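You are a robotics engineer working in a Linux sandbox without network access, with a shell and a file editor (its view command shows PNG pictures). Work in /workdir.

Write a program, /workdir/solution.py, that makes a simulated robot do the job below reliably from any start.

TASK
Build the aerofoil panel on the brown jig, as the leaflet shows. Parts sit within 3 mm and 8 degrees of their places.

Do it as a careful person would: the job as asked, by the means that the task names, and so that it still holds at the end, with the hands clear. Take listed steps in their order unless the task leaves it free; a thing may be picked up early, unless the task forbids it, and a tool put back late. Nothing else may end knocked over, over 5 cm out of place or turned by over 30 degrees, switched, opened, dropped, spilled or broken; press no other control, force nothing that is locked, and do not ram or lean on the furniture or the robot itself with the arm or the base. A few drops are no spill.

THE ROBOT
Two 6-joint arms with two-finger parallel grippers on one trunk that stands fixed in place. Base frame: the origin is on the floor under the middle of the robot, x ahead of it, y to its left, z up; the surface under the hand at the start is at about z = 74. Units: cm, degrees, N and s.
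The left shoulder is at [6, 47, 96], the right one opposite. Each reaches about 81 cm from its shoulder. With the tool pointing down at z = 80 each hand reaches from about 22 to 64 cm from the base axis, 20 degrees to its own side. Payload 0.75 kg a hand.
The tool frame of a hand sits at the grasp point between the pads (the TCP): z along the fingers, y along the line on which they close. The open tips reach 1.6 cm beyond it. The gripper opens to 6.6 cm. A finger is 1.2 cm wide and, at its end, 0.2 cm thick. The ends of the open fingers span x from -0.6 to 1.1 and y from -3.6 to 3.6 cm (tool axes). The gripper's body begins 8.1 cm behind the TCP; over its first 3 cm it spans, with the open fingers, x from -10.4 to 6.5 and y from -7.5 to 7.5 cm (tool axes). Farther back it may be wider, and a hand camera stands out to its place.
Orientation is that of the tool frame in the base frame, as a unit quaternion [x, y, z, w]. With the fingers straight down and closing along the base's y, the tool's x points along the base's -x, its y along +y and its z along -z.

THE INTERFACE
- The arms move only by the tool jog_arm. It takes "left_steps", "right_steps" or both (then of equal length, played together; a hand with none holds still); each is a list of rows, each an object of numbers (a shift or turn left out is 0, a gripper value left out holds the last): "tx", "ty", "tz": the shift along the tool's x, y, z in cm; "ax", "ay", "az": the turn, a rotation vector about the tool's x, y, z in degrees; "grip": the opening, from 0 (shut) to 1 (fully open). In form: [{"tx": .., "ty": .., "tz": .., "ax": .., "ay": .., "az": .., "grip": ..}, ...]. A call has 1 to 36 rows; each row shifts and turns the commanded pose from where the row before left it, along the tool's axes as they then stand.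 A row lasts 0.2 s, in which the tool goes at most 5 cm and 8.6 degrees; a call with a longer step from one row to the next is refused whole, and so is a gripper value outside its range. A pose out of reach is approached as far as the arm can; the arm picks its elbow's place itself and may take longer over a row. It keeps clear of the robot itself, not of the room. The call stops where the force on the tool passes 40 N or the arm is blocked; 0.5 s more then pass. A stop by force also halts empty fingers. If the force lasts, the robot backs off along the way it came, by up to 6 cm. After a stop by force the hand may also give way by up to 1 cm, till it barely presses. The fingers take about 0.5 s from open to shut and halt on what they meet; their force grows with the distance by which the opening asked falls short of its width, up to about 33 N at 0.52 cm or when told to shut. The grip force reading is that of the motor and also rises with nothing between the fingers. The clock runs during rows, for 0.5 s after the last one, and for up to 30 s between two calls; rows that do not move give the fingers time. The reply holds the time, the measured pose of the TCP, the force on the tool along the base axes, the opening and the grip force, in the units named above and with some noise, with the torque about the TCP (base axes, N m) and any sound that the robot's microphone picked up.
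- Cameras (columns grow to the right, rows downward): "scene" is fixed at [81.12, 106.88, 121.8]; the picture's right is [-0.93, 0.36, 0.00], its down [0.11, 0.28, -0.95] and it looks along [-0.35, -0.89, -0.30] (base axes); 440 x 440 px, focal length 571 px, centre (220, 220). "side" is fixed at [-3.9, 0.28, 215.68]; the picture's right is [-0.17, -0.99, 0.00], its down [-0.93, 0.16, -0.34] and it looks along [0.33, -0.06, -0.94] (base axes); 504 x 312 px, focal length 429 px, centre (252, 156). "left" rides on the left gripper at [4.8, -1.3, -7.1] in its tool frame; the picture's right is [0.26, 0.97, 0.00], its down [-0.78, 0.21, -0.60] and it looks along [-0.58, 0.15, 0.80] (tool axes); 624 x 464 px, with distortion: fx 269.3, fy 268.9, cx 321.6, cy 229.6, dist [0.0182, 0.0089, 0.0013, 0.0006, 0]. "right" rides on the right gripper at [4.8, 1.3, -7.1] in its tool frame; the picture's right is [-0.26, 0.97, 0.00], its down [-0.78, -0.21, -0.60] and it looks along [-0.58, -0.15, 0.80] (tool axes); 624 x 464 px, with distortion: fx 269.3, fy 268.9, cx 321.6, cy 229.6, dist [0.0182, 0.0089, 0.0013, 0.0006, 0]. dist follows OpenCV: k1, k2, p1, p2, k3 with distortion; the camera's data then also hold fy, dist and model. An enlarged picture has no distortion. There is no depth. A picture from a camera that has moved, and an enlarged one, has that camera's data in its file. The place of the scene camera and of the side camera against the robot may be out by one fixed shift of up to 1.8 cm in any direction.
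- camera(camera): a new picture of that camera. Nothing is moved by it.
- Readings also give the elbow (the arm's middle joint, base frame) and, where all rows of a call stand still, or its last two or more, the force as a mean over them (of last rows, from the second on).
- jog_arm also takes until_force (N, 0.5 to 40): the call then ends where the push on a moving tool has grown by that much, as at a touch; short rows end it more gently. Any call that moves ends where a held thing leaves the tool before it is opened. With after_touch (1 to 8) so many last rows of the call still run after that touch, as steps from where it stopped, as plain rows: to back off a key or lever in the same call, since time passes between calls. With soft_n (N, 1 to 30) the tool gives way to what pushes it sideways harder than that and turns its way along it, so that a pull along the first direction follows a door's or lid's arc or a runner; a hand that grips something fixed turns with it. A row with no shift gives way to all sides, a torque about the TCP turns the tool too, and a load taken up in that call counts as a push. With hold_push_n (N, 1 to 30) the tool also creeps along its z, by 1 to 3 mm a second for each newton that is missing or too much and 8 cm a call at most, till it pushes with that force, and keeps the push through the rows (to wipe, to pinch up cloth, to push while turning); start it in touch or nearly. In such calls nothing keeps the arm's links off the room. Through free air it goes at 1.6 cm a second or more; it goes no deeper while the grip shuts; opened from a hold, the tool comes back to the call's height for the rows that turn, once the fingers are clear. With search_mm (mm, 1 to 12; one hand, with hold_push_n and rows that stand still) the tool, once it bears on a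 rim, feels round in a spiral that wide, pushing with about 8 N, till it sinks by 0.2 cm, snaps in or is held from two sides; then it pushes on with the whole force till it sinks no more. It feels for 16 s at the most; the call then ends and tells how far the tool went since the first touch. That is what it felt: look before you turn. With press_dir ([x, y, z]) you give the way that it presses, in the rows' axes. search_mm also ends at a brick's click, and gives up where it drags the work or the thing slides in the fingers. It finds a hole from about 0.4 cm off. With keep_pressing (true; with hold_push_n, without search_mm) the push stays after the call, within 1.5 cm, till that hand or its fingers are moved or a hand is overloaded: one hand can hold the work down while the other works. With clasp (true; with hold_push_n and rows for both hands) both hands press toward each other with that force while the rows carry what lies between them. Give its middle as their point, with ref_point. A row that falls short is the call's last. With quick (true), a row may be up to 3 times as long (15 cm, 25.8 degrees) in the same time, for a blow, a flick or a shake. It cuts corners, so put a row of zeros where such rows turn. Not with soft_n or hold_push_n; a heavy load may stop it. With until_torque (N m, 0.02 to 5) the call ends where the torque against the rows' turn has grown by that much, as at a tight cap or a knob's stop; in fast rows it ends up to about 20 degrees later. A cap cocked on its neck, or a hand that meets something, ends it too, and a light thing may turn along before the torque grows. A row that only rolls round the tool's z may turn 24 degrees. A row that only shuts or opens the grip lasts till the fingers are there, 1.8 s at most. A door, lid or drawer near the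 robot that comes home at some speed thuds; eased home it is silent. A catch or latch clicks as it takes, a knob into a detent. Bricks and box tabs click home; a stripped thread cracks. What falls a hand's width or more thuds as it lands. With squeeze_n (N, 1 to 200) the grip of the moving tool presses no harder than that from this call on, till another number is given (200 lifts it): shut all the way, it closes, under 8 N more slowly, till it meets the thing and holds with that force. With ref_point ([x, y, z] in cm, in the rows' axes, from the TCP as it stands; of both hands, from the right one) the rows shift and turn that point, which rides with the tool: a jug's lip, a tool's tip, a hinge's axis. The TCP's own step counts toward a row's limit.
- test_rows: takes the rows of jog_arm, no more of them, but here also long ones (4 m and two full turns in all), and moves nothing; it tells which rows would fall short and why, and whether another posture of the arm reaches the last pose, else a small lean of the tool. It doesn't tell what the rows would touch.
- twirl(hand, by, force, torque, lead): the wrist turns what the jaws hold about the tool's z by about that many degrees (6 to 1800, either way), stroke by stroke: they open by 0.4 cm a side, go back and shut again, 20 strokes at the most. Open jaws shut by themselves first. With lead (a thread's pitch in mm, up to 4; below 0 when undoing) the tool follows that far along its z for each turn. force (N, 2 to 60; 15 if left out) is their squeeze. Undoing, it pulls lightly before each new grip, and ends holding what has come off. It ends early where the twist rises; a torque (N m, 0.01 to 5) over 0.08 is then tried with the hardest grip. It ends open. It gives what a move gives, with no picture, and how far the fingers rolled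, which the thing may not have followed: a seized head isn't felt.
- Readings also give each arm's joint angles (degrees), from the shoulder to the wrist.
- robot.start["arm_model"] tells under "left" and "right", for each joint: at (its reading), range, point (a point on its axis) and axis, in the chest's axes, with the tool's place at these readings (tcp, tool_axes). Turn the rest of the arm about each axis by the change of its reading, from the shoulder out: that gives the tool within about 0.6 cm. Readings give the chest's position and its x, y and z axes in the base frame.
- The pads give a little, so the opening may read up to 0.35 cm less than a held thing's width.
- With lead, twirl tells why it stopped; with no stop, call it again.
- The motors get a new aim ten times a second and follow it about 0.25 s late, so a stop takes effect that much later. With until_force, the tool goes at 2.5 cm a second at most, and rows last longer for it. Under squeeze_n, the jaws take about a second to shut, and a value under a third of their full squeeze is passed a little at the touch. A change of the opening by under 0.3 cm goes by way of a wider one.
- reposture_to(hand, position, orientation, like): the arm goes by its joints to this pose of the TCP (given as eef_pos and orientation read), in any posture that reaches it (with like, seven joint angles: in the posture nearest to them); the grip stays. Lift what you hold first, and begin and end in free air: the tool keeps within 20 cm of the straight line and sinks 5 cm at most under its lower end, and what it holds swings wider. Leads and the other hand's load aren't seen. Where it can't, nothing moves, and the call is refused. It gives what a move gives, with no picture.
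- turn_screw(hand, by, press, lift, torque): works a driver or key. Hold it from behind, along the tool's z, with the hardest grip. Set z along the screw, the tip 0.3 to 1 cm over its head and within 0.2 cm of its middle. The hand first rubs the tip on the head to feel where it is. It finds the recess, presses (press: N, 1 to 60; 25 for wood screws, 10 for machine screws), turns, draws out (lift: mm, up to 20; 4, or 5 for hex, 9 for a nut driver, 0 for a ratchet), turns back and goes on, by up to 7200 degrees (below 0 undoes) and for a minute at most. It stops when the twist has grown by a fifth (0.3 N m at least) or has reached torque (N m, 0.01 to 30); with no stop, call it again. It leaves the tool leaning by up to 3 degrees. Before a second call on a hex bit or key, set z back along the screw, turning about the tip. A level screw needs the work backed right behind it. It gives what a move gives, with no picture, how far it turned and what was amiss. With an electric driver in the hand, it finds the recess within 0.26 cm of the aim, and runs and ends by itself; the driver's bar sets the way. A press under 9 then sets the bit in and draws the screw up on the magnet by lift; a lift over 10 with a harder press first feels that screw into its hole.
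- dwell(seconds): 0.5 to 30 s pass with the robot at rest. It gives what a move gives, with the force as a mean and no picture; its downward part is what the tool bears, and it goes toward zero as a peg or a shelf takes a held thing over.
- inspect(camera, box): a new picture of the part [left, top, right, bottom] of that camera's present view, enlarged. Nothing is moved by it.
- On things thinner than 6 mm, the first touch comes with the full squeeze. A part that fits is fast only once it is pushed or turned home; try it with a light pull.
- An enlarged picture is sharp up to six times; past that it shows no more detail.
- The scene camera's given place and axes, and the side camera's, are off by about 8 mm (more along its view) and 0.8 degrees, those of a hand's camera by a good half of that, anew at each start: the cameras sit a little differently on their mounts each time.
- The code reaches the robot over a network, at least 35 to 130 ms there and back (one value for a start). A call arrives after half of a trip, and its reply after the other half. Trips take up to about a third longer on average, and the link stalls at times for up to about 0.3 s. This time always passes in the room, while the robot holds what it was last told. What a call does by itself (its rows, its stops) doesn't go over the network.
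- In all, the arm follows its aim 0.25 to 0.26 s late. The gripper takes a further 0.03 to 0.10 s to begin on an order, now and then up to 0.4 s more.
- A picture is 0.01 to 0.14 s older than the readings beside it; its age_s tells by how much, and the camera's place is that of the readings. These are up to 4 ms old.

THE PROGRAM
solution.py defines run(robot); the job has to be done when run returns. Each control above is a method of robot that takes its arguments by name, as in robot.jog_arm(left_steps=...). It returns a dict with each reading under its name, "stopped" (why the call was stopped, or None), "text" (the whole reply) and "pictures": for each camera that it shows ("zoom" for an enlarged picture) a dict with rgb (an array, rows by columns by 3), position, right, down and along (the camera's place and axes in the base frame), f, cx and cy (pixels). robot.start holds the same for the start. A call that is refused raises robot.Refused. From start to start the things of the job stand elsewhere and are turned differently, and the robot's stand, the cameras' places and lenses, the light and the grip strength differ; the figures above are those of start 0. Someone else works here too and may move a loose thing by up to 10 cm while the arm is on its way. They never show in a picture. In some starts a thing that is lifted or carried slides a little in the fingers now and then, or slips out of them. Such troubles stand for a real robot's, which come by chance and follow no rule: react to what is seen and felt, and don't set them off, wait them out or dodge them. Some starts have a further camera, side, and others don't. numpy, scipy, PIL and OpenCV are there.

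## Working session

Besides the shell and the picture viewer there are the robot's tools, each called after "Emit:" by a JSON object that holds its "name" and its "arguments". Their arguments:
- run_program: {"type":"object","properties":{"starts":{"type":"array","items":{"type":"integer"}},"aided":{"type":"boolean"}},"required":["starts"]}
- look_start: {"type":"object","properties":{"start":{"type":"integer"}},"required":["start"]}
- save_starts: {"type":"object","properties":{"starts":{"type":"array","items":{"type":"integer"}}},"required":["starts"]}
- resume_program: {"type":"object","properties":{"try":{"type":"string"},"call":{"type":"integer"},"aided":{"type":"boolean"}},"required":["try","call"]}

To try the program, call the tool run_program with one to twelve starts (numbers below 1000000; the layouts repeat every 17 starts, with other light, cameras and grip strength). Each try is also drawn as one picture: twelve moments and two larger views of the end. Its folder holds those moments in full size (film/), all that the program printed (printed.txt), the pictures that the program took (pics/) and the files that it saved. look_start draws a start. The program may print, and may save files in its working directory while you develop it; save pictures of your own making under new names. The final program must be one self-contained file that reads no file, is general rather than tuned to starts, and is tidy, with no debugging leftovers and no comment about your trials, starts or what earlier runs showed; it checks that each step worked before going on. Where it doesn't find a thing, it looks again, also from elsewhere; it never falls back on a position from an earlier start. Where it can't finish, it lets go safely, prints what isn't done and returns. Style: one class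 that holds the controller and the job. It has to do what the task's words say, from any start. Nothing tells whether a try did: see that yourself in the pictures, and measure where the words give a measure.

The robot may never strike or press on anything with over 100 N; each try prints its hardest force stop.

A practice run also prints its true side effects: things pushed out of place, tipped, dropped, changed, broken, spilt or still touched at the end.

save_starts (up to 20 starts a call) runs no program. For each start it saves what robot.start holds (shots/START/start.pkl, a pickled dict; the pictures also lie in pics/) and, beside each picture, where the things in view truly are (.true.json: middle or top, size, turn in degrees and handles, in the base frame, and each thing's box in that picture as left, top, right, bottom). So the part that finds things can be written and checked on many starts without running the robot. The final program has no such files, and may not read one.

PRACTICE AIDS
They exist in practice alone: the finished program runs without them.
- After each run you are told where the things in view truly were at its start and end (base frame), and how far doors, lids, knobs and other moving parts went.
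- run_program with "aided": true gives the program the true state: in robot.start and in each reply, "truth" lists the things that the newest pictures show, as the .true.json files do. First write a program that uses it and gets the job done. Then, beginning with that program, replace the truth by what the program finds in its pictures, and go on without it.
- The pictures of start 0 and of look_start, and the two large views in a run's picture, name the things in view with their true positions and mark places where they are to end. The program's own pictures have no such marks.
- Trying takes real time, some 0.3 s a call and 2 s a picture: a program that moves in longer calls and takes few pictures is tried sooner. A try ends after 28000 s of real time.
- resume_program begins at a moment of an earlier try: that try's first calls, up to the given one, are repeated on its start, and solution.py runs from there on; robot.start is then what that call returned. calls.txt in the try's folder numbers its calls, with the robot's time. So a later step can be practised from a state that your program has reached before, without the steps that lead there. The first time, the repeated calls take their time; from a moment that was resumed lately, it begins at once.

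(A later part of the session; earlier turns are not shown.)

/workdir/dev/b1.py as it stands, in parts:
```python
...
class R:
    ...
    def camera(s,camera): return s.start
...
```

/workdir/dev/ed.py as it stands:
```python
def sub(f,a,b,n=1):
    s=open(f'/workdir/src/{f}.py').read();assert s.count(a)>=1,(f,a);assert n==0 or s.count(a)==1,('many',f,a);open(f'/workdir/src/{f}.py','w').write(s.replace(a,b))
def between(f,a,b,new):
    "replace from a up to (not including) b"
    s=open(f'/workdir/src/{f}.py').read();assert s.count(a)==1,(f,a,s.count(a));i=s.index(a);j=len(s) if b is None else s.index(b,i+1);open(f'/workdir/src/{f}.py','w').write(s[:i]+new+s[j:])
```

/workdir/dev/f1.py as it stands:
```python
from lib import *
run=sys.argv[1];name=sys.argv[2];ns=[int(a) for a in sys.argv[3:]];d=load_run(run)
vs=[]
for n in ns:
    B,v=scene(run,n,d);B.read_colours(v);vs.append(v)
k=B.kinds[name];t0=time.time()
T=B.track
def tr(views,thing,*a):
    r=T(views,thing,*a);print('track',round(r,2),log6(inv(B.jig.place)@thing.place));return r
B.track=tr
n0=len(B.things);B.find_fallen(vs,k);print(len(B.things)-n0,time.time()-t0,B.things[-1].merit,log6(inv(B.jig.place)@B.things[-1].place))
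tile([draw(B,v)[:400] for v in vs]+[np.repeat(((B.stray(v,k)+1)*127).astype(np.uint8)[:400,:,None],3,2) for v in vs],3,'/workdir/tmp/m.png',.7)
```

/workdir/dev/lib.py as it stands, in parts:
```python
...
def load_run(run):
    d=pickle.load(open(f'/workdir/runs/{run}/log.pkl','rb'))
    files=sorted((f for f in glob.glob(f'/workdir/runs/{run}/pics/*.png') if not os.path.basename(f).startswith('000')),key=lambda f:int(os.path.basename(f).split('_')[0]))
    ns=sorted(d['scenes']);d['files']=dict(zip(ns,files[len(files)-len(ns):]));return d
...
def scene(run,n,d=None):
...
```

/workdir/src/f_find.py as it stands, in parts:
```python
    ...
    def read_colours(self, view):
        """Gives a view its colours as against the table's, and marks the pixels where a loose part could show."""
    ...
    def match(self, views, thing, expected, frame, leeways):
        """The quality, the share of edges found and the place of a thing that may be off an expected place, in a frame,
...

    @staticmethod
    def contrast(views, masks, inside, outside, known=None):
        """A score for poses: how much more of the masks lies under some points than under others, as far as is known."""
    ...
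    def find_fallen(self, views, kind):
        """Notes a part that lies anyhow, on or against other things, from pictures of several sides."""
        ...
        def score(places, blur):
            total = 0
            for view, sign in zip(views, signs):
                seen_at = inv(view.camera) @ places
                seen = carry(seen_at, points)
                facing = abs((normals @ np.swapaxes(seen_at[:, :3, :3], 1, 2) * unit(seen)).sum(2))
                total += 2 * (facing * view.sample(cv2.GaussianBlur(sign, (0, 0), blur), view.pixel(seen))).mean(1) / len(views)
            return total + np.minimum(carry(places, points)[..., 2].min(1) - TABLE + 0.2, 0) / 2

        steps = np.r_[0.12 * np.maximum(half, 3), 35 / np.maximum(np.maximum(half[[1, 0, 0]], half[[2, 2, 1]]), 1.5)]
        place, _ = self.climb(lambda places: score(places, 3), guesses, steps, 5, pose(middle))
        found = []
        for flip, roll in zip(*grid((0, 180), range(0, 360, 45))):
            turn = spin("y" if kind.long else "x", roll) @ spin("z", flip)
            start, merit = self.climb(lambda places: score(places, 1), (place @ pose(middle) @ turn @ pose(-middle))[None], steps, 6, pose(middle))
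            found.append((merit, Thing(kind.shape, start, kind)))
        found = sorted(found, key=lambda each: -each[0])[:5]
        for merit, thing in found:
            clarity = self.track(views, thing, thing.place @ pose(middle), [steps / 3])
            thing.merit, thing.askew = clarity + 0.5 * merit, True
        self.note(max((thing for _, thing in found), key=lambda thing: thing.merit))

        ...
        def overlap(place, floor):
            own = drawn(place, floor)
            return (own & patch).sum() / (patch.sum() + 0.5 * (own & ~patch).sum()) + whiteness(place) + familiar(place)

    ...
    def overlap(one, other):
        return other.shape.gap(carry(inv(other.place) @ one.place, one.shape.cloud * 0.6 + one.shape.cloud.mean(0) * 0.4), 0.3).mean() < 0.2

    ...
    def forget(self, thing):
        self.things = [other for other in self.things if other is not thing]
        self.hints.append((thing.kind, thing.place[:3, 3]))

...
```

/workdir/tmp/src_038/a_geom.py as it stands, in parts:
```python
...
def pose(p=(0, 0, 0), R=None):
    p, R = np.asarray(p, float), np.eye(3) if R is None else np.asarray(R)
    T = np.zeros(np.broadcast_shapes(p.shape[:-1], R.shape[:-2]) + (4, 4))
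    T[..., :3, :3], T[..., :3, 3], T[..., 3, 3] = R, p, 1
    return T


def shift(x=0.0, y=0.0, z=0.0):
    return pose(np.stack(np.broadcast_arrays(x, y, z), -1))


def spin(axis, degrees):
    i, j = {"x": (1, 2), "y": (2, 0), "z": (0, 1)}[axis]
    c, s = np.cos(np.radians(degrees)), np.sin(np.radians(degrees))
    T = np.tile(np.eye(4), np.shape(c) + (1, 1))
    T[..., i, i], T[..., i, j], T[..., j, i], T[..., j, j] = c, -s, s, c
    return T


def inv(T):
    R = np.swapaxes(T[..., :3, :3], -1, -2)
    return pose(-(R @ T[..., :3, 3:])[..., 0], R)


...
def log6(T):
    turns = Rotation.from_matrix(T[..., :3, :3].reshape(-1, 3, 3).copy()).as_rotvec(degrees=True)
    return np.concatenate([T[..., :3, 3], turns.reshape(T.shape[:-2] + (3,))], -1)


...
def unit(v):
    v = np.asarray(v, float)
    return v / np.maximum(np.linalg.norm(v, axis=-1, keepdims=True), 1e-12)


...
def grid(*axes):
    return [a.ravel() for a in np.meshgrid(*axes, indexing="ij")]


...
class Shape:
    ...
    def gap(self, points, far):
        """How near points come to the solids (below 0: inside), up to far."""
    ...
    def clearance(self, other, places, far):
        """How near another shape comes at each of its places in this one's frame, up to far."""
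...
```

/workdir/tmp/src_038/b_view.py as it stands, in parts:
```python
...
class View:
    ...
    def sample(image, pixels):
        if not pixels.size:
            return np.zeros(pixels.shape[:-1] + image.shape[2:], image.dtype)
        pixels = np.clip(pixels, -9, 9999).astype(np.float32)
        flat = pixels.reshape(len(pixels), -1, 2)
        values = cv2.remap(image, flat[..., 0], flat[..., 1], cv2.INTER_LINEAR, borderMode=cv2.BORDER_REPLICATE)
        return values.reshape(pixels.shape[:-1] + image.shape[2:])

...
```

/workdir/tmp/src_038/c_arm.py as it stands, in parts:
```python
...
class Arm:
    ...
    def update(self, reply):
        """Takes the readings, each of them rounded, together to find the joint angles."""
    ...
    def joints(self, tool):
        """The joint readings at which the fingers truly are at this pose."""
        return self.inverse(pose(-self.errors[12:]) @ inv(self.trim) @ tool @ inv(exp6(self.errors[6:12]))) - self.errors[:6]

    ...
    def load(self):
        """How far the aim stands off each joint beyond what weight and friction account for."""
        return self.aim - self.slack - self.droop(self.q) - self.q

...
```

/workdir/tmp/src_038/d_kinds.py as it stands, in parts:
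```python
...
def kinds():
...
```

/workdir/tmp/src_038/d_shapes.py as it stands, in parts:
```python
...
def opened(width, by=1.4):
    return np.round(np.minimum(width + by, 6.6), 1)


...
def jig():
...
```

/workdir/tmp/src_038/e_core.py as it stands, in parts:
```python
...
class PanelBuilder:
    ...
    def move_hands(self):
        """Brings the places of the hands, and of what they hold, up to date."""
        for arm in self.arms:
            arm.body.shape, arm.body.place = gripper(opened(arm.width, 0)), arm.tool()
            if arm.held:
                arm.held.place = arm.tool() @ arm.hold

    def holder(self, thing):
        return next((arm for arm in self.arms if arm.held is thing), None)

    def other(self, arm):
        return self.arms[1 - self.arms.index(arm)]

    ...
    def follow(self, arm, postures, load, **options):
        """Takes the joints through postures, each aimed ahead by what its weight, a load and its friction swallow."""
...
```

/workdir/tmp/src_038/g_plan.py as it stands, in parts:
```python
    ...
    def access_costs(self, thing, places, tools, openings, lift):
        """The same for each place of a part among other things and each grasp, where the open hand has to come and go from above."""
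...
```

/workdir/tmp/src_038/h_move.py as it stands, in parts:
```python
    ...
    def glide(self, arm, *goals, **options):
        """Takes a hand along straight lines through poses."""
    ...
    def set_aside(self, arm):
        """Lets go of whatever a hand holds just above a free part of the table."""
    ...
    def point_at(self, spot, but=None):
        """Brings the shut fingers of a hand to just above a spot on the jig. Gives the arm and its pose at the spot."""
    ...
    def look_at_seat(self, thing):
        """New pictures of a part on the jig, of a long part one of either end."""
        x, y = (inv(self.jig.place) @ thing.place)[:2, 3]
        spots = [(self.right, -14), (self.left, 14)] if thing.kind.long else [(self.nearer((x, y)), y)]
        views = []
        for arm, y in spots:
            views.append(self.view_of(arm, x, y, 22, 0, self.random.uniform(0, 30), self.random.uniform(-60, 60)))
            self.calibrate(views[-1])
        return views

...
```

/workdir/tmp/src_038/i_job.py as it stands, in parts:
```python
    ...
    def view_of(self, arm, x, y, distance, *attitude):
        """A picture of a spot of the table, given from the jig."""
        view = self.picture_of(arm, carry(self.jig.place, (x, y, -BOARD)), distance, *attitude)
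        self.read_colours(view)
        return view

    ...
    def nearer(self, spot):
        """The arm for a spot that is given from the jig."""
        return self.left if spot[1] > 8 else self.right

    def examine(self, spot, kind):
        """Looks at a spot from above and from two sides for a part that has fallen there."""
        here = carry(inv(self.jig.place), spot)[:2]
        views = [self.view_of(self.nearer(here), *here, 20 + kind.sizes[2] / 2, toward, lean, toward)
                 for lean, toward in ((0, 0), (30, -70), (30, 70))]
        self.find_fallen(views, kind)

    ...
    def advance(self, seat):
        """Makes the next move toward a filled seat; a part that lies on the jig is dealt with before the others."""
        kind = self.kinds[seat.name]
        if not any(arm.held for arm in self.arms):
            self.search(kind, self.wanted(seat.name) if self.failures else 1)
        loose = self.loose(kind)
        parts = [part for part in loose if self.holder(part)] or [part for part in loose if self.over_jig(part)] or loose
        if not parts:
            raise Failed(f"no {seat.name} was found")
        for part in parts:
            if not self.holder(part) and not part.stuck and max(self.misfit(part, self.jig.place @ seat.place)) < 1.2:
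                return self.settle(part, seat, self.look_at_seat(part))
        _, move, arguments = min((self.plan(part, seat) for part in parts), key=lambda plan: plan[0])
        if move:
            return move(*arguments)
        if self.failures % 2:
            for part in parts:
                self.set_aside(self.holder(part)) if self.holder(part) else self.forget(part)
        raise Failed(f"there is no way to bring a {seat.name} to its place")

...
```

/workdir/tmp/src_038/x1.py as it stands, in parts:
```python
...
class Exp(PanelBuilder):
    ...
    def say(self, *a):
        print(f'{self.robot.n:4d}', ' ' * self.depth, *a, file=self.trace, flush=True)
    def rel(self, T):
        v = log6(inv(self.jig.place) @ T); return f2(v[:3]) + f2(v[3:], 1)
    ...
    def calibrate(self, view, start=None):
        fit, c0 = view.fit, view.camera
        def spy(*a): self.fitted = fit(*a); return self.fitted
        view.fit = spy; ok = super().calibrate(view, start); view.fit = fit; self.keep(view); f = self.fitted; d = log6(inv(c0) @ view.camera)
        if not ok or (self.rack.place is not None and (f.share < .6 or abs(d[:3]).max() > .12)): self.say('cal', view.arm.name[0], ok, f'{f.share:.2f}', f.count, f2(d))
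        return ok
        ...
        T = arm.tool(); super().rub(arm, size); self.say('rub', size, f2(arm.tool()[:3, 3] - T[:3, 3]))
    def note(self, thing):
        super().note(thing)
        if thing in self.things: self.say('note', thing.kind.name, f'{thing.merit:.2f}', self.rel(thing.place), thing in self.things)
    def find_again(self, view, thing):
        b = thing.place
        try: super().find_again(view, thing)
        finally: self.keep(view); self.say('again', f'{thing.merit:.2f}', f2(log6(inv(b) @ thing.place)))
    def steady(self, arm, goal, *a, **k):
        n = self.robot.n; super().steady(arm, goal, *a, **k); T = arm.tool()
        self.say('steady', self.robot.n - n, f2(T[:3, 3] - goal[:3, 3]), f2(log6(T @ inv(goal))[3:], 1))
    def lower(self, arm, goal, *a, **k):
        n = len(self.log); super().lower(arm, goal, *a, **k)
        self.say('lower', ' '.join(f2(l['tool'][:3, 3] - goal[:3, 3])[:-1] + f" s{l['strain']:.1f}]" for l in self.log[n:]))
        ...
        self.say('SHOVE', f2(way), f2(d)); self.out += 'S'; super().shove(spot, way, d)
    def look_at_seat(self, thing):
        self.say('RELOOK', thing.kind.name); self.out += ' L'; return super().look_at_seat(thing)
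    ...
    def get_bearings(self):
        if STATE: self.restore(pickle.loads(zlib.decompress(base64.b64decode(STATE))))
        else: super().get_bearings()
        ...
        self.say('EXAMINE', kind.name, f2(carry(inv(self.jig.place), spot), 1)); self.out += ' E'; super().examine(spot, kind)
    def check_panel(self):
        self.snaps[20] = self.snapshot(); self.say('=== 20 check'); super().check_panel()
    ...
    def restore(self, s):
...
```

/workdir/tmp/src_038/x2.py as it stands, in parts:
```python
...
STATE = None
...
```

View /workdir/tmp/m.png

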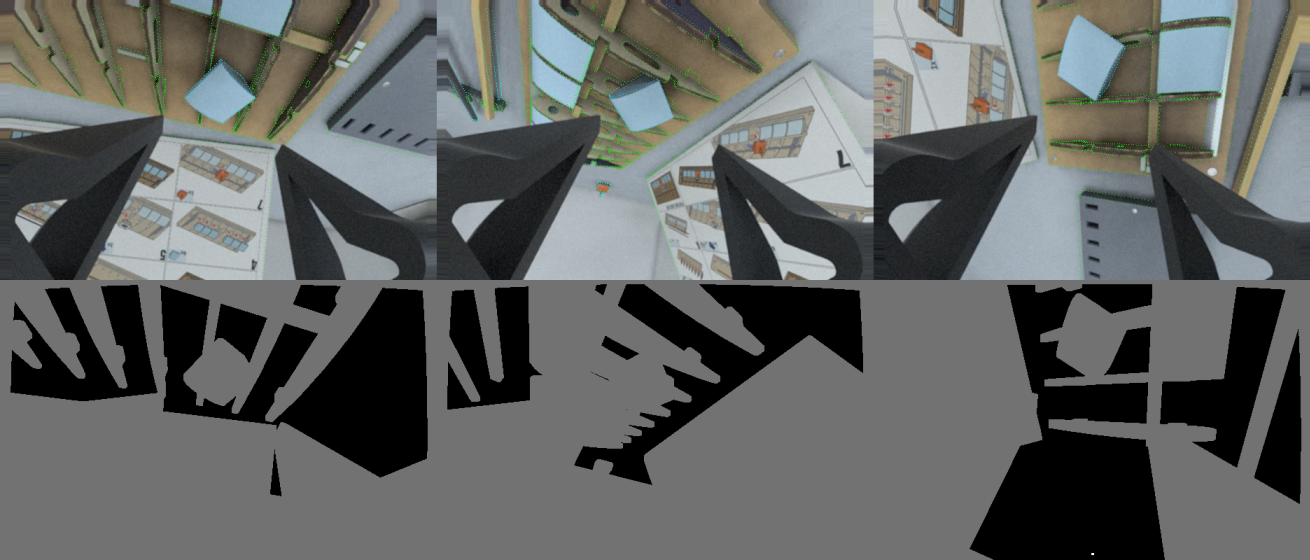

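```bash
cd /workdir/dev; cat > e2.py <<'E'
from ed import *
between('f_find','    def note(self, thing):','    @staticmethod\n    def overlap','''    def note(self, thing):
        """Enters a loose part that was seen well enough, unless it would lie inside the frame or a better sighting has its place."""
        frame = [other for other in self.things if other.seat and other.kind.slender and not thing.kind.slender]
        if thing.merit <= 1.5 or any(other.shape.clearance(thing.shape, (inv(other.place) @ thing.place)[None], 0.1) < -0.5 for other in frame):
            return
        rivals = [other for other in self.things if other.kind and self.overlap(thing, other)]
        if all(other.seat is None and not self.holder(other) and other.merit < thing.merit for other in rivals):
            self.things = [other for other in self.things if other not in rivals] + [thing]

''')
sub('i_job','''        views = [self.view_of(self.nearer(here), *here, 20 + kind.sizes[2] / 2, toward, lean, toward)
                 for lean, toward in ((0, 0), (30, -70), (30, 70))]
        self.find_fallen(views, kind)''','''        views = []
        for lean, toward in ((0, 0), (30, -70), (30, 70)):
            views.append(self.view_of(self.nearer(here), *here, 20 + kind.sizes[2] / 2, toward, lean, toward))
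            self.calibrate(views[-1])
        self.find_fallen(views, kind)''')
sub('i_job','''        if self.failures % 2:
            for part in parts:
                self.set_aside(self.holder(part)) if self.holder(part) else self.forget(part)
''','''        for part in parts if self.failures % 2 else ():
            if self.holder(part):
                self.set_aside(self.holder(part))
            elif self.failures == 1:
                self.forget(part)
            else:
                self.drag_clear(part)
''')
sub('h_move','''    def look_at_seat(self, thing):''','''    def drag_clear(self, thing):
        """Draws a part that lies too close to something to be grasped into the open, with the shut fingers on top of it."""
        heading, distance = grid(np.arange(0, 360, 30), 0.8 * np.arange(1, 8))
        moves = spin("z", heading) @ shift(distance) @ spin("z", -heading)
        tools, widths, _ = (np.array(column) for column in zip(*thing.kind.grasps))
        costs = self.access_costs(thing, moves @ thing.place, tools, opened(widths), 0.3).min(1) + 0.3 * distance
        skip = [thing, self.room] + [arm.body for arm in self.arms]
        room = self.clearance(thing.shape, shift(z=0.3) @ moves @ thing.place, skip, 3)
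        costs[np.minimum.accumulate(room.reshape(12, -1), 1).ravel() < -0.1] = np.inf
        try:
            if np.isfinite(costs.min()):
                best = (costs - room).argmin()
                line = shift(z=np.arange(0, 6, 0.05)) @ thing.place @ pose(thing.shape.solids[0][0].mean(0))
                top = line[thing.shape.gap((inv(thing.place) @ line)[:, :3, 3], 1) <= 0][-1]
                arm, tool = self.point_at(top[:3, 3], thing)
                self.lower(arm, shift(z=-0.8) @ tool, 0.5)
                way = pose(np.linspace(0, moves[best, :3, 3], int(distance[best] / 0.3) + 2)[1:]) @ arm.tool()
                self.follow(arm, arm.joints(way), arm.load(), rest=1)
                self.glide(arm, shift(z=5) @ arm.tool())
        finally:
            self.forget(thing)

    def look_at_seat(self, thing):''')
E
python e2.py; cd ..; cat >> src/x1.py <<'E'
E
python - <<'E'
s=open('/workdir/src/x1.py').read()
s=s.replace("    def check_panel(self):","    def drag_clear(self, thing):\n        self.say('DRAG', thing.kind.name, self.rel(thing.place)); self.out += ' G'; super().drag_clear(thing)\n    def check_panel(self):")
open('/workdir/src/x1.py','w').write(s)
E
grep -n "=== 1[0-9]" runs/038_start116/trace.txt runs/038_start110/trace.txt runs/038_start114/trace.txt | tail -30; cat src/x2.py | cut -c1-200
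```

```text
runs/038_start116/trace.txt:307: 471  === 10 foam block -9.2
runs/038_start116/trace.txt:339: 513  === 11 foam block -4.6
runs/038_start116/trace.txt:359: 543  === 12 foam block 4.6
runs/038_start116/trace.txt:379: 575  === 13 foam block 9.2
runs/038_start116/trace.txt:399: 602  === 14 foam block 13.8
runs/038_start116/trace.txt:429: 648  === 15 tray 0.0
runs/038_start116/trace.txt:449: 682  === 16 servo 0.0
runs/038_start116/trace.txt:469: 713  === 17 spruce spar 0.0
runs/038_start110/trace.txt:286: 453  === 10 foam block -9.2
runs/038_start110/trace.txt:308: 483  === 11 foam block -4.6
runs/038_start110/trace.txt:328: 513  === 12 foam block 4.6
runs/038_start110/trace.txt:350: 545  === 13 foam block 9.2
runs/038_start110/trace.txt:370: 575  === 14 foam block 13.8
runs/038_start114/trace.txt:301: 483  === 10 foam block -9.2
runs/038_start114/trace.txt:321: 514  === 11 foam block -4.6
runs/038_start114/trace.txt:349: 556  === 12 foam block 4.6
runs/038_start114/trace.txt:369: 586  === 13 foam block 9.2
runs/038_start114/trace.txt:389: 620  === 14 foam block 13.8


ONLY = None
STATE = None
DROPS = [range(0,9),range(9,15),range(15,20)]
```

```bash
cd /workdir; cat > rs.py <<'E'
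"rs.py RUN:STEP:CALL:KIND ... : a dev build that goes on from these moments with that part lost"
import sys,pickle,base64,zlib,os
S={}
for a in sys.argv[1:]:
    run,step,call,kind=a.split(':');d=pickle.load(open(f'runs/{run}/log.pkl','rb'))['snaps'][int(step)]
    d['things']=[t for t in d['things'] if t[3] is not None or t[0]!=kind];d['n']=int(call);d['lost']=True
    t=[float(l.split()[1]) for l in open(f'runs/{run}/calls.txt') if l.split()[0]==call][0]
    S[t]=base64.b64encode(zlib.compress(pickle.dumps(d))).decode()
open('src/x2.py','w').write(f'\n\nONLY = {os.environ.get("ONLY")}\nSTATES = {S!r}\nSTATE = True\nDROPS = []\n')
os.system('./mk.sh y_debug.py x1.py x2.py')
E
python - <<'E'
s=open('/workdir/src/x1.py').read()
s=s.replace("        if STATE: self.restore(pickle.loads(zlib.decompress(base64.b64decode(STATE))))","""        if STATE is True:
            self.restore(pickle.loads(zlib.decompress(base64.b64decode(STATES[min(STATES, key=lambda t: abs(t - self.robot.start['time']))]))))
            for a in self.arms: a.update(self.robot.start); a.adrift, a.parked = True, False
            self.move_hands()
        elif STATE: self.restore(pickle.loads(zlib.decompress(base64.b64decode(STATE))))""")
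open('/workdir/src/x1.py','w').write(s)
E
ONLY='[14,17]' python rs.py "038_start116:17:723:spruce spar" "038_start110:14:586:foam block" "038_start114:14:631:foam block"; grep -o "^STATES = {[0-9.]*\|, [0-9.]*: " src/x2.py; sed -n '723p' runs/038_start116/calls.txt
```

```text
STATES = {1103.4
, 908.8: 
, 933.0: 
723 1103.4 s jog_arm
```

Emit:
{"name": "resume_program", "arguments": {"try": "038_start116", "call": 723}}

```text
start 116: the program ran to its end; ended at 1225 s after 70 calls; force stops 0; side effects: none; picture: runs/039_start116/film.png
truly, at the start (base frame, cm): plywood rib middle [53.0, 29.1, 76.3], turned -90.0 degrees; plywood rib middle [53.0, 26.5, 76.3], turned -90.0 degrees; end rib middle [53.0, 23.9, 76.3], turned -90.0 degrees; plywood rib middle [53.0, 21.3, 76.3], turned -90.0 degrees; plywood rib middle [53.0, 18.7, 76.3], turned -90.0 degrees; plywood rib middle [53.0, 16.1, 76.3], turned -90.0 degrees; end rib middle [53.0, 13.5, 76.3], turned -90.0 degrees; plywood rib middle [53.0, 10.9, 76.3], turned -90.0 degrees; spruce spar middle [34.1, -13.0, 75.6], turned -90.0 degrees; spruce spar middle [40.1, -13.0, 75.6], turned -90.0 degrees; carbon tube middle [37.2, -13.0, 75.6], turned -90.0 degrees; foam nose block middle [48.4, -61.4, 75.3], turned 30.0 degrees; foam nose block middle [57.7, -40.3, 75.3], turned 21.0 degrees; foam nose block middle [40.4, -59.4, 75.3], turned -64.0 degrees; foam nose block middle [61.3, -58.2, 75.3], turned -170.0 degrees; foam nose block middle [54.4, -48.5, 75.3], turned 146.0 degrees
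truly, at the end (base frame, cm): plywood rib middle [54.5, -15.3, 76.5], turned -90.0 degrees; plywood rib middle [54.5, -10.7, 76.5], turned -90.0 degrees; end rib middle [54.5, 3.2, 76.5], turned -90.0 degrees; plywood rib middle [54.5, -6.1, 76.5], turned -90.0 degrees; plywood rib middle [54.5, -1.5, 76.5], turned -90.0 degrees; plywood rib middle [54.5, -19.9, 76.5], turned -90.0 degrees; end rib middle [54.5, -29.2, 76.5], turned -90.0 degrees; plywood rib middle [54.5, -24.5, 76.5], turned -90.0 degrees; spruce spar middle [51.0, -12.9, 76.2], turned 90.0 degrees; spruce spar middle [51.1, -12.9, 78.0], turned 90.0 degrees; carbon tube middle [37.2, -13.0, 75.6], turned -90.0 degrees; foam nose block middle [48.2, -3.8, 77.1], turned -90.0 degrees; foam nose block middle [48.2, -26.8, 77.1], turned -90.0 degrees; foam nose block middle [48.2, 0.8, 77.1], turned -90.0 degrees; foam nose block middle [48.3, -8.4, 77.1], turned -90.0 degrees; foam nose block middle [48.2, -17.6, 77.1], turned -90.0 degrees
jig [54.5 -13.0]  G 17:59!!!! cpu 28 Not done: carbon tube (part 19), pitot block (part 20)
```

Emit:
{"name": "resume_program", "arguments": {"try": "038_start110", "call": 586}}

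```text
start 110: the program ran to its end; ended at 1122 s after 127 calls; force stops 0; side effects: none; picture: runs/040_start110/film.png
truly, at the start (base frame, cm): plywood rib middle [53.0, 29.1, 76.3], turned -90.0 degrees; plywood rib middle [53.0, 26.5, 76.3], turned -90.0 degrees; end rib middle [53.0, 23.9, 76.3], turned -90.0 degrees; plywood rib middle [53.0, 21.3, 76.3], turned -90.0 degrees; plywood rib middle [53.0, 18.7, 76.3], turned -90.0 degrees; plywood rib middle [53.0, 16.1, 76.3], turned -90.0 degrees; end rib middle [53.0, 13.5, 76.3], turned -90.0 degrees; plywood rib middle [53.0, 10.9, 76.3], turned -90.0 degrees; spruce spar middle [34.1, -13.0, 75.6], turned -90.0 degrees; spruce spar middle [40.1, -13.0, 75.6], turned -90.0 degrees; carbon tube middle [37.2, -13.0, 75.6], turned -90.0 degrees; foam nose block middle [34.1, -57.5, 75.3], turned 168.0 degrees; foam nose block middle [38.8, -36.0, 75.3], turned -19.0 degrees; foam nose block middle [74.7, -43.2, 75.3], turned 81.0 degrees; foam nose block middle [60.0, -49.8, 75.3], turned 81.0 degrees; foam nose block middle [70.9, -50.5, 75.3], turned -143.0 degrees
truly, at the end (base frame, cm): plywood rib middle [54.5, -15.3, 76.5], turned -90.0 degrees; plywood rib middle [54.5, -10.7, 76.5], turned -90.0 degrees; end rib middle [54.5, 3.2, 76.5], turned -90.0 degrees; plywood rib middle [54.5, -6.1, 76.5], turned -90.0 degrees; plywood rib middle [54.5, -19.9, 76.5], turned -90.0 degrees; plywood rib middle [54.5, -1.5, 76.5], turned -90.0 degrees; end rib middle [54.5, -29.2, 76.5], turned -90.0 degrees; plywood rib middle [54.5, -24.5, 76.5], turned -90.0 degrees; spruce spar middle [51.0, -12.9, 76.2], turned 90.0 degrees; spruce spar middle [51.1, -13.0, 78.0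], turned 90.0 degrees; carbon tube middle [37.2, -13.0, 75.6], turned -90.0 degrees; foam nose block middle [48.3, -26.8, 77.1], turned -90.0 degrees; foam nose block middle [48.3, -8.5, 77.1], turned -90.0 degrees; foam nose block middle [48.3, 0.8, 77.1], turned -90.0 degrees; foam nose block middle [48.3, -22.2, 77.1], turned -90.0 degrees; foam nose block middle [48.2, -3.9, 77.1], turned -90.0 degrees
jig [54.6 -12.4]  G 14:77!!!! cpu 20 Not done: tray (part 16), servo (part 17), carbon tube (part 19), pito
```

Emit:
{"name": "resume_program", "arguments": {"try": "038_start114", "call": 631}}

```text
start 114: the program ran to its end; ended at 4157 s after 1643 calls; force stops 0; side effects: none; picture: runs/041_start114/film.png
truly, at the start (base frame, cm): plywood rib middle [48.0, 34.1, 76.3], turned -90.0 degrees; plywood rib middle [48.0, 31.5, 76.3], turned -90.0 degrees; end rib middle [48.0, 28.9, 76.3], turned -90.0 degrees; plywood rib middle [48.0, 26.3, 76.3], turned -90.0 degrees; plywood rib middle [48.0, 23.7, 76.3], turned -90.0 degrees; plywood rib middle [48.0, 21.1, 76.3], turned -90.0 degrees; end rib middle [48.0, 18.5, 76.3], turned -90.0 degrees; plywood rib middle [48.0, 15.9, 76.3], turned -90.0 degrees; spruce spar middle [29.1, -8.0, 75.6], turned -90.0 degrees; spruce spar middle [36.6, -4.5, 75.2], turned -96.0 degrees; carbon tube middle [32.2, -8.0, 75.6], turned -90.0 degrees; foam nose block middle [48.4, -37.5, 75.3], turned 100.0 degrees; foam nose block middle [54.5, -47.7, 75.3], turned -70.0 degrees; foam nose block middle [43.0, -49.9, 75.3], turned -137.0 degrees; foam nose block middle [28.3, -41.5, 75.3], turned -1.0 degrees; foam nose block middle [59.1, -35.6, 75.3], turned 87.0 degrees
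truly, at the end (base frame, cm): plywood rib middle [49.5, -19.5, 76.5], turned -90.0 degrees; plywood rib middle [49.5, -14.9, 76.5], turned -90.0 degrees; end rib middle [49.5, 8.2, 76.5], turned -90.0 degrees; plywood rib middle [49.5, -10.3, 76.5], turned -90.0 degrees; plywood rib middle [49.5, 3.6, 76.5], turned -90.0 degrees; plywood rib middle [49.5, -1.1, 76.5], turned -90.0 degrees; end rib middle [49.5, -24.2, 76.5], turned -90.0 degrees; plywood rib middle [49.5, -5.7, 76.5], turned -90.0 degrees; spruce spar middle [46.0, -8.0, 76.2], turned 90.0 degrees; spruce spar middle [36.6, -4.5, 75.2], turned -96.0 degrees; carbon tube middle [32.2, -8.0, 75.6], turned -90.0 degrees; foam nose block middle [43.1, -17.3, 77.1], turned -90.0 degrees; foam nose block middle [43.1, -21.8, 77.1], turned -90.0 degrees; foam nose block middle [43.2, -12.5, 77.1], turned -90.0 degrees; foam nose block middle [43.3, 1.2, 77.1], turned -90.0 degrees; foam nose block middle [51.1, 0.3, 78.6], turned -35.0 degrees
jig [49.3 -7.7]  E E E G E E E E E E E E E 14:1642!!!!!!!!!!!!! cpu 199 Not done: foam block (part 15), tray (part 16), servo (part 17), spruc
```

```bash
cd /workdir; grep -v "steady\|grip" runs/041_start114/trace.txt | head -50 | cut -c1-130
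```

```text
 631  === 14 foam block 13.8
 631  SEARCH foam block 1
 697  RECOVER Failed('no foam block was found')
 697  SEARCH foam block 1
 699  EXAMINE foam block [2.8 7.8 .2]
 706  track r FAILED [.30 .27] [.04 -.05 -.04][-.8 -4.5 -2.3] @ [3.05 8.48 .10][-19.2 -20.6 55.4]
 706  track r FAILED [.29 .27] [.04 -.04 -.09][-.9 -4.7 -1.3] @ [3.01 8.48 .17][-19.4 -20.7 54.4]
 706  track r FAILED [.31 .28] [-.02 -.05 -.03][-.7 -2.5 -3.8] @ [3.11 8.57 .10][-18.5 -22.7 57.6]
 706  track r FAILED [.35 .23] [.03 -.25 -.02][5.6 6.4 -6.4] @ [2.65 8.24 .64][-25.5 -14.2 62.7]
 706  track r FAILED [.45 .41] [-.02 -.05 -.12][2.9 1.4 -.2] @ [2.15 8.82 3.19][-87.7 156.9 -8.0]
 836  RECOVER Failed('no foam block was found')
 836  SEARCH foam block 1
 839  EXAMINE foam block [2.9 7.9 .2]
 846  track r FAILED [.45 .30] [.09 .08 .26][14.6 7.2 -2.8] @ [2.41 9.08 3.12][159.3 -51.9 -9.2]
 846  track r FAILED [.44 .34] [.04 .09 .10][8.3 4.7 2.3] @ [2.29 9.06 3.11][158.2 -47.6 -2.1]
 846  track r FAILED [.48 .32] [-.11 .22 -.27][17.4 4.3 5.8] @ [2.28 8.83 2.92][169.0 -42.1 3.3]
 846  track r FAILED [.40 .31] [.05 .20 .10][-1.9 -2.2 -2.9] @ [3.14 8.42 .45][-34.1 5.5 140.8]
 846  track r FAILED [.42 .30] [-.04 .21 -.11][-15.1 .3 -3.3] @ [3.01 8.39 .63][-30.9 13.8 139.0]
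 974  RECOVER Failed('no foam block was found')
 974  SEARCH foam block 1
 977  EXAMINE foam block [2.8 7.9 .2]
 984  track r ok [.53 .36] [.05 -.12 -.14][15.0 -3.4 .2] @ [3.54 9.03 .15][-38.7 -24.0 138.2]
 984  track r ok [.53 .37] [.06 -.12 -.15][15.0 -3.8 .4] @ [3.54 9.04 .14][-38.4 -24.0 138.3]
 984  track r ok [.51 .36] [-.00 -.14 -.10][12.9 -3.9 1.8] @ [3.60 9.03 .13][-39.6 -23.9 137.8]
 984  track r FAILED [.43 .39] [.00 .01 .04][1.4 .8 -1.7] @ [2.90 9.53 .38][40.1 -13.6 -28.1]
 984  track r FAILED [.42 .38] [-.03 -.00 .10][2.7 -1.0 -1.3] @ [2.92 9.56 .31][40.0 -11.9 -27.9]
1016  note foam block 1.70 [2.53 9.11 -.09][-.0 -.0 19.6] True
1016  DRAG foam block [2.53 9.11 -.09][-.0 -.0 19.6]
1016  RECOVER Failed('there is no way to bring a foam block to its place')
1016  SEARCH foam block 1
1019  EXAMINE foam block [3.1 7.8 .2]
1026  track r FAILED [.32 .25] [.03 -.08 .01][-2.5 -2.5 -2.0] @ [2.67 8.06 .35][-26.3 -11.1 54.9]
1026  track r FAILED [.39 .37] [.03 -.02 -.04][1.3 -.2 .3] @ [3.01 8.62 -.13][-15.1 -23.0 49.5]
1026  track r FAILED [.42 .33] [-.07 -.09 .12][11.5 -4.2 1.9] @ [3.69 8.93 .15][-52.3 -28.2 132.3]
1026  track r FAILED [.49 .41] [-.06 .04 -.16][-5.0 -.7 .9] @ [2.30 8.58 2.71][156.5 88.1 -1.8]
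1026  track r FAILED [.50 .44] [-.06 .07 -.14][-4.7 -.6 1.1] @ [2.29 8.61 2.74][155.8 87.6 -2.2]
1158  RECOVER Failed('no foam block was found')
1158  SEARCH foam block 1
1161  EXAMINE foam block [3.0 7.9 .2]
1168  track r FAILED [.43 .30] [.02 -.08 -.12][16.1 -5.3 -.4] @ [3.74 9.00 .52][-66.4 -35.1 128.7]
1168  track r FAILED [.32 .29] [-.06 .03 .14][2.0 -2.3 2.7] @ [3.84 9.03 .45][-70.1 -40.4 126.2]
1168  track r FAILED [.43 .26] [.02 -.16 -.13][21.5 -5.4 1.2] @ [3.78 9.04 .46][-68.7 -42.0 126.3]
1168  track r FAILED [.37 .36] [-.10 -.04 -.08][-1.5 -2.1 1.7] @ [2.20 8.56 2.39][-157.6 41.2 -10.3]
1168  track r FAILED [.33 .30] [-.03 .04 -.19][6.8 -4.0 2.1] @ [2.10 8.60 2.55][-158.4 44.4 -8.6]
1298  RECOVER Failed('no foam block was found')
1298  SEARCH foam block 1
1301  EXAMINE foam block [2.9 7.9 .2]
1308  track r FAILED [.36 .29] [.09 .13 -.18][-6.7 2.3 3.7] @ [1.87 8.33 2.05][-130.6 30.2 -23.6]
1308  track r FAILED [.42 .32] [-.06 -.00 -.09][15.6 -1.8 4.3] @ [1.70 8.46 2.45][36.9 135.0 34.1]
1308  track r FAILED [.33 .30] [.01 .03 .06][-2.8 -3.7 -.4] @ [1.87 8.25 2.11][-129.5 29.7 -20.5]
```

```bash
cd /workdir/dev; python - <<'E'
import pickle
d=pickle.load(open('/workdir/runs/041_start114/log.pkl','rb'));print([n for n in sorted(d['scenes']) if 630<n<710 or 835<n<850])
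E
sed -i 's/^n0=len/ims=[np.repeat(((B.stray(v,k)+1)*127).astype(np.uint8)[:400,:,None],3,2) for v in vs]\nn0=len/; s/^tile.*/tile([draw(B,v)[:400] for v in vs]+ims,3,"\/workdir\/tmp\/m.png",.8)/' f1.py; python f1.py 041_start114 "foam block" 702 704 706
```

```text
[636, 638, 640, 642, 644, 646, 648, 650, 652, 654, 656, 658, 660, 663, 665, 667, 669, 671, 673, 675, 677, 679, 681, 683, 686, 689, 691, 693, 695, 697, 699, 702, 704, 706, 709, 836, 839, 842, 844, 846, 849]
track 0.0 [  2.79   8.03   0.87 -27.56  22.69 139.06]
track 0.0 [  2.98   8.02   0.76 -35.63  19.66 141.26]
track 0.8 [  2.91   8.4    0.95 -35.83  -6.59 139.27]
track 0.0 [  1.81   8.58   2.13  37.76 136.08  33.92]
track 0.0 [  2.88   9.58  -0.05  31.46  -7.98 -26.74]
0 5.0465569496154785 0.0 [-0.  16.2  0.   0.   0.   0. ]
```

View /workdir/tmp/m.png

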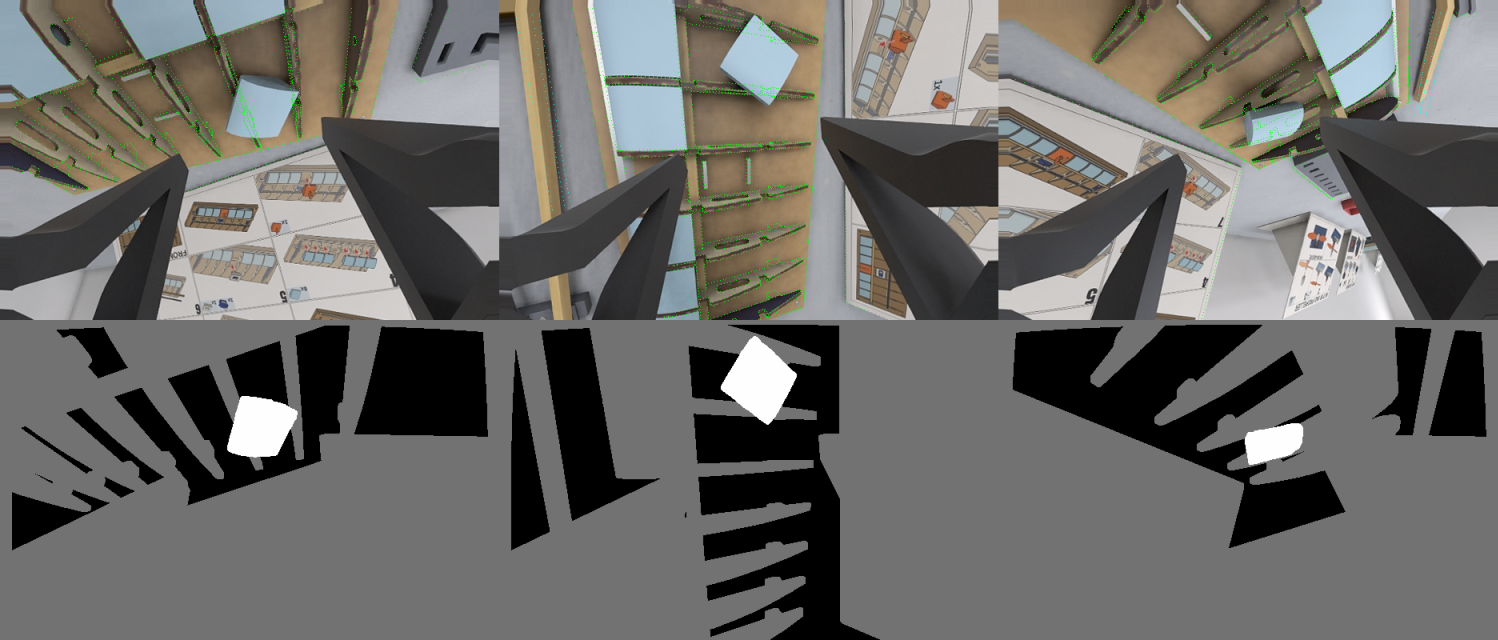

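```bash
cd /workdir/dev; cat > e3.py <<'E'
from ed import *
sub('f_find','''                facing = abs((normals @ np.swapaxes(seen_at[:, :3, :3], 1, 2) * unit(seen)).sum(2))
                total += 2 * (facing * view.sample(''','''                facing = abs((normals @ np.swapaxes(seen_at[:, :3, :3], 1, 2) * unit(seen)).sum(2))
                areas = facing * ((a.mean(0) - view.camera[:3, 3]) ** 2).sum() / (seen ** 2).sum(2)
                total += 2 * (areas * view.sample(''')
sub('f_find','''        found = []
        for flip, roll in zip(*grid((0, 180), range(0, 360, 45))):
            turn = spin("y" if kind.long else "x", roll) @ spin("z", flip)
''','''        flip, roll = grid((0, 180), range(0, 360, 45))
        turns = spin("y" if kind.long else "x", roll) @ spin("z", flip) if kind.slender else pose(R=Rotation.create_group("O").as_matrix())
        found = []
        for turn in turns:
''')
E
python e3.py; python f1.py 041_start114 "foam block" 702 704 706;  python f1.py 041_start114 "foam block" 842 844 846; python f1.py 038_start114 "foam block" 638 640 642; python f1.py 038_start114 "foam block" 683 685 687; grep -H EXAMINE ../runs/03[2-8]*/trace.txt | grep -v start114 | cut -c9-
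```

```text
track 0.0 [  2.35   7.81   1.51 -27.41  26.15 145.28]
track 0.0 [  2.35   7.73   1.6  -28.09  27.65 143.57]
track 1.17 [   2.25    8.63    1.33    0.09  -13.69 -125.21]
track 1.61 [  1.54   7.67   1.75 -25.01  23.85  50.36]
track 1.56 [  1.55   7.67   1.75 -25.12  23.76  50.39]
1 8.716459512710571 2.061191906390211 [  1.54   7.67   1.75 -25.01  23.85  50.36]
track 0.0 [  2.36   7.86   1.53 -22.3   30.12 143.12]
track 1.18 [   2.26    8.63    1.33    0.01  -13.88 -125.26]
track 1.55 [  1.56   7.67   1.76 -25.32  23.75  50.6 ]
track 1.06 [  1.78   8.74   3.87 144.9   72.38 -12.62]
track 1.16 [  1.57   8.47   4.   149.46  76.49  -1.87]
1 8.635392665863037 2.004916831533366 [  1.56   7.67   1.76 -25.32  23.75  50.6 ]
track 0.0 [  1.71   7.86   2.35 -11.97  44.37 132.3 ]
track 0.0 [  2.16   7.87   1.87 -21.84  31.54 141.6 ]
track 1.18 [  1.61   7.63   1.77 -27.1   23.09  50.48]
track 0.0 [  1.68   8.69   3.95 140.4   72.22  -3.32]
track 0.0 [  2.3    7.89   1.65 -18.23  26.28 142.61]
1 8.159629344940186 1.7253378538316348 [  1.61   7.63   1.77 -27.1   23.09  50.48]
track 0.0 [  1.07   8.63   3.56  34.44 122.04   8.53]
track 1.08 [  1.54   8.43   3.88 148.53  75.87  -5.18]
track 0.0 [   2.19    8.34    3.71 -146.32  -86.55   19.11]
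track 1.25 [  1.76   8.71   3.76 145.14  72.94 -16.58]
track 1.57 [  1.39   7.63   1.78 -23.84  25.56  50.45]
1 8.02131962776184 1.8147161118184039 [  1.39   7.63   1.78 -23.84  25.56  50.45]
038_start111/trace.txt: 183  EXAMINE plywood rib [-4.0 23.9 .2]
038_start111/trace.txt: 481  EXAMINE foam block [-.3 -37.5 .2]
038_start111/trace.txt: 491  EXAMINE foam block [-14.4 -35.9 .2]
038_start111/trace.txt: 499  EXAMINE foam block [-.3 -30.8 .2]
038_start113/trace.txt: 412  EXAMINE end rib [1.0 37.1 .2]
038_start113/trace.txt: 468  EXAMINE foam block [-2.4 -23.6 .2]
038_start113/trace.txt: 568  EXAMINE foam block [-5.7 -25.6 .2]
038_start113/trace.txt: 586  EXAMINE foam block [-5.7 -25.6 .2]
038_start116/trace.txt: 233  EXAMINE plywood rib [-3.2 42.2 .2]
038_start117/trace.txt: 405  EXAMINE plywood rib [-4.4 20.2 .2]
038_start117/trace.txt: 479  EXAMINE plywood rib [-10.0 -1.7 .2]
038_start117/trace.txt: 493  EXAMINE plywood rib [-4.2 20.2 .2]
038_start118/trace.txt: 227  EXAMINE plywood rib [-2.3 29.2 .2]
038_start118/trace.txt: 795  EXAMINE carbon tube [2.8 22.0 .2]
038_start120/trace.txt: 613  EXAMINE foam block [7.4 -3.0 .2]
```

```bash
cd /workdir/dev; cat > f2.py <<'E'
from lib import *
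import re
for f in sorted(glob.glob('/workdir/runs/038_*/trace.txt')):
    run=f.split('/')[-2]
    if '114' in run: continue
    L=open(f).read().split('\n');d=None
    for i,l in enumerate(L):
        m=re.match(r' *(\d+) +EXAMINE (.*) \[',l)
        if not m: continue
        d=d or load_run(run);n=int(m[1]);ns=[k for k in sorted(d['scenes']) if k>n][:3];vs=[]
        for k in ns:
            B,v=scene(run,k,d);B.read_colours(v);vs.append(v)
        old=[x.strip() for x in L[i+1:i+9] if 'note' in x and int(x.split()[0])==ns[-1]]
        T0=list(B.things);B.find_fallen(vs,B.kinds[m[2]]);new=[t for t in B.things if t not in T0]
        print(run[-3:],n,m[2],'OLD',old[0].split(m[2])[1] if old else None,'NEW',[(round(t.merit,2),log6(inv(B.jig.place)@t.place).round(1).tolist()) for t in new],flush=True)
E
python f2.py
```

```text
111 183 plywood rib OLD  1.82 [-1.38 23.91 -.27][1.5 -.1 -.1] True NEW [(np.float64(1.81), [-1.4, 23.9, -0.3, 1.5, -0.1, -0.1])]
111 481 foam block OLD None NEW []
111 491 foam block OLD None NEW [(np.float64(1.66), [-13.0, -36.7, -1.9, -0.9, 0.6, -35.2])]
111 499 foam block OLD  1.83 [-.62 -33.02 .46][-.5 -18.9 -124.9] True NEW [(np.float64(1.75), [-0.6, -33.0, 0.5, -0.5, -18.9, -124.9])]
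113 412 end rib OLD  1.94 [2.51 35.71 .09][.5 8.4 .7] True NEW [(np.float64(1.92), [2.5, 35.7, 0.1, 0.4, 8.4, 0.7])]
113 468 foam block OLD  1.66 [-.87 -23.53 .89][172.7 -3.8 14.3] True NEW [(np.float64(2.18), [-0.8, -23.8, -1.5, -5.6, 6.7, -3.5])]
113 568 foam block OLD None NEW [(np.float64(1.86), [-5.4, -25.8, -1.9, -3.7, -1.8, 117.7])]
113 586 foam block OLD  1.85 [-5.37 -25.78 -1.87][-2.8 -2.6 118.0] True NEW [(np.float64(2.08), [-5.5, -25.9, -1.8, 0.9, 1.8, 118.5])]
116 233 plywood rib OLD  1.67 [-1.74 42.22 -.51][1.7 .1 -.1] True NEW [(np.float64(1.67), [-1.7, 42.2, -0.5, 1.6, 0.2, -0.1])]
117 405 plywood rib OLD None NEW []
117 479 plywood rib OLD None NEW []
117 493 plywood rib OLD  1.66 [.93 19.85 .62][178.8 -6.3 -12.6] True NEW [(np.float64(1.62), [0.9, 19.9, 0.6, 178.6, -6.2, -12.5])]
118 227 plywood rib OLD  1.92 [-1.41 29.11 -.23][-2.5 .0 .4] True NEW [(np.float64(1.93), [-1.4, 29.1, -0.2, -2.3, 0.0, 0.3])]
118 795 carbon tube OLD None NEW []
120 613 foam block OLD None NEW []
```

```bash
cd /workdir; ONLY='[14]' python rs.py "038_start114:14:631:foam block"
```

```text
(no output)
```

Emit:
{"name": "resume_program", "arguments": {"try": "038_start114", "call": 631}}

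```text
start 114: the program ran to its end; ended at 1198 s after 153 calls; force stops 0; side effects: none; picture: runs/042_start114/film.png
truly, at the start (base frame, cm): plywood rib middle [48.0, 34.1, 76.3], turned -90.0 degrees; plywood rib middle [48.0, 31.5, 76.3], turned -90.0 degrees; end rib middle [48.0, 28.9, 76.3], turned -90.0 degrees; plywood rib middle [48.0, 26.3, 76.3], turned -90.0 degrees; plywood rib middle [48.0, 23.7, 76.3], turned -90.0 degrees; plywood rib middle [48.0, 21.1, 76.3], turned -90.0 degrees; end rib middle [48.0, 18.5, 76.3], turned -90.0 degrees; plywood rib middle [48.0, 15.9, 76.3], turned -90.0 degrees; spruce spar middle [29.1, -8.0, 75.6], turned -90.0 degrees; spruce spar middle [36.6, -4.5, 75.2], turned -96.0 degrees; carbon tube middle [32.2, -8.0, 75.6], turned -90.0 degrees; foam nose block middle [48.4, -37.5, 75.3], turned 100.0 degrees; foam nose block middle [54.5, -47.7, 75.3], turned -70.0 degrees; foam nose block middle [43.0, -49.9, 75.3], turned -137.0 degrees; foam nose block middle [28.3, -41.5, 75.3], turned -1.0 degrees; foam nose block middle [59.1, -35.6, 75.3], turned 87.0 degrees
truly, at the end (base frame, cm): plywood rib middle [49.5, -19.5, 76.5], turned -90.0 degrees; plywood rib middle [49.5, -14.9, 76.5], turned -90.0 degrees; end rib middle [49.5, 8.2, 76.5], turned -90.0 degrees; plywood rib middle [49.5, -10.3, 76.5], turned -90.0 degrees; plywood rib middle [49.5, 3.5, 76.5], turned -90.0 degrees; plywood rib middle [49.5, -1.1, 76.5], turned -90.0 degrees; end rib middle [49.5, -24.2, 76.5], turned -90.0 degrees; plywood rib middle [49.5, -5.7, 76.5], turned -90.0 degrees; spruce spar middle [46.0, -8.0, 76.2], turned 90.0 degrees; spruce spar middle [36.6, -4.5, 75.2], turned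 -96.0 degrees; carbon tube middle [32.2, -8.0, 75.6], turned -90.0 degrees; foam nose block middle [43.1, -17.3, 77.1], turned -90.0 degrees; foam nose block middle [43.1, -21.8, 77.1], turned -90.0 degrees; foam nose block middle [43.2, -12.5, 77.1], turned -90.0 degrees; foam nose block middle [43.3, 1.1, 77.1], turned -90.0 degrees; foam nose block middle [43.3, 5.8, 77.1], turned -90.0 degrees
jig [49.3 -7.7]  E 14:142! cpu 32 Not done: end rib (part 2), foam block (part 10), tray (part 16), serv
```

```bash
cd /workdir; sed -n '/=== 20/,$p' runs/042_start114/trace.txt | cut -c1-130 | head -40; grep -c "" runs/042_start114/trace.txt; grep "cal " runs/042_start114/trace.txt | head; for d in runs/037* runs/038*; do echo $d $(sed -n '/=== 20/,$p' $d/trace.txt | grep -c "RELOOK"); done | awk '$2>0'
```

```text
 773  === 20 check
 783  track r ok [.76 .65] [-.01 -.02 -.03][-.5 -.2 .1] @ [-.01 2.28 -.03][-.5 -.2 .1]
 783  misfit [.02 -.00]
 783  track r FAILED [.00 .00] [.00 .00 .00][.0 .0 -.0] @ [.00 -16.20 .00][.0 .0 .0]
 783  track l ok [.74 .62] [-.05 -.01 .00][.6 .2 -.2] @ [-.05 6.89 .00][.6 .2 -.2]
 783  misfit [.07 .02]
 783  track l ok [.74 .61] [-.01 .01 .02][1.4 .6 -.2] @ [-.01 11.51 .02][1.4 .6 -.2]
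 783  misfit [.05 .10]
 783  track r ok [.84 .75] [.01 .05 -.01][.9 .1 -.1] @ [.01 -2.25 -.01][.9 .1 -.1]
 783  misfit [.05 .01]
 783  track r ok [.82 .73] [.03 .01 -.03][.5 .1 -.2] @ [.03 -6.89 -.03][.5 .1 -.2]
 783  misfit [.04 -.02]
 783  track r ok [.92 .77] [.03 -.01 .02][.4 .2 .1] @ [.03 -11.51 .02][.4 .2 .1]
 783  misfit [.05 .05]
 783  track r FAILED [.00 .00] [.00 -.00 .00][.0 .0 .0] @ [-6.00 -13.80 .00][.0 .0 .0]
 783  track r ok [.99 .94] [-.12 -.07 -.04][-.4 -.7 .0] @ [-6.12 -9.27 -.04][-.4 -.7 .0]
 783  misfit [.15 -.02]
 783  track l ok [1.00 .93] [-.01 .10 .00][-.3 -.1 .1] @ [-6.01 -4.50 .00][-.3 -.1 .1]
 783  misfit [.11 .01]
 783  track l ok [1.00 .95] [.06 -.06 .04][.3 -.3 -.0] @ [-5.94 4.54 .04][.3 -.3 -.0]
 783  misfit [.09 .05]
 783  track l ok [1.00 .92] [.09 -.00 -.04][.9 -.6 .2] @ [-5.91 9.20 -.04][.9 -.6 .2]
 783  misfit [.09 -.01]
 783  track l ok [.86 .69] [-.00 -.01 .01][.0 .3 .2] @ [-.00 16.19 .01][.0 .3 .2]
 783  misfit [.04 .05]
 783  track l ok [.99 .89] [.09 .02 -.04][.6 -.4 -.1] @ [-5.91 13.82 -.04][.6 -.4 -.1]
 783  misfit [.08 -.02]
77
runs/037_start1001 1
runs/037_start1024 2
runs/037_start1028 2
runs/037_start1033 1
runs/037_start1039 1
runs/037_start1043 5
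runs/037_start1047 3
runs/037_start1048 1
runs/037_start1050 2
runs/037_start1054 2
runs/038_start111 2
runs/038_start113 4
runs/038_start118 1
runs/038_start119 3
runs/038_start120 2
```

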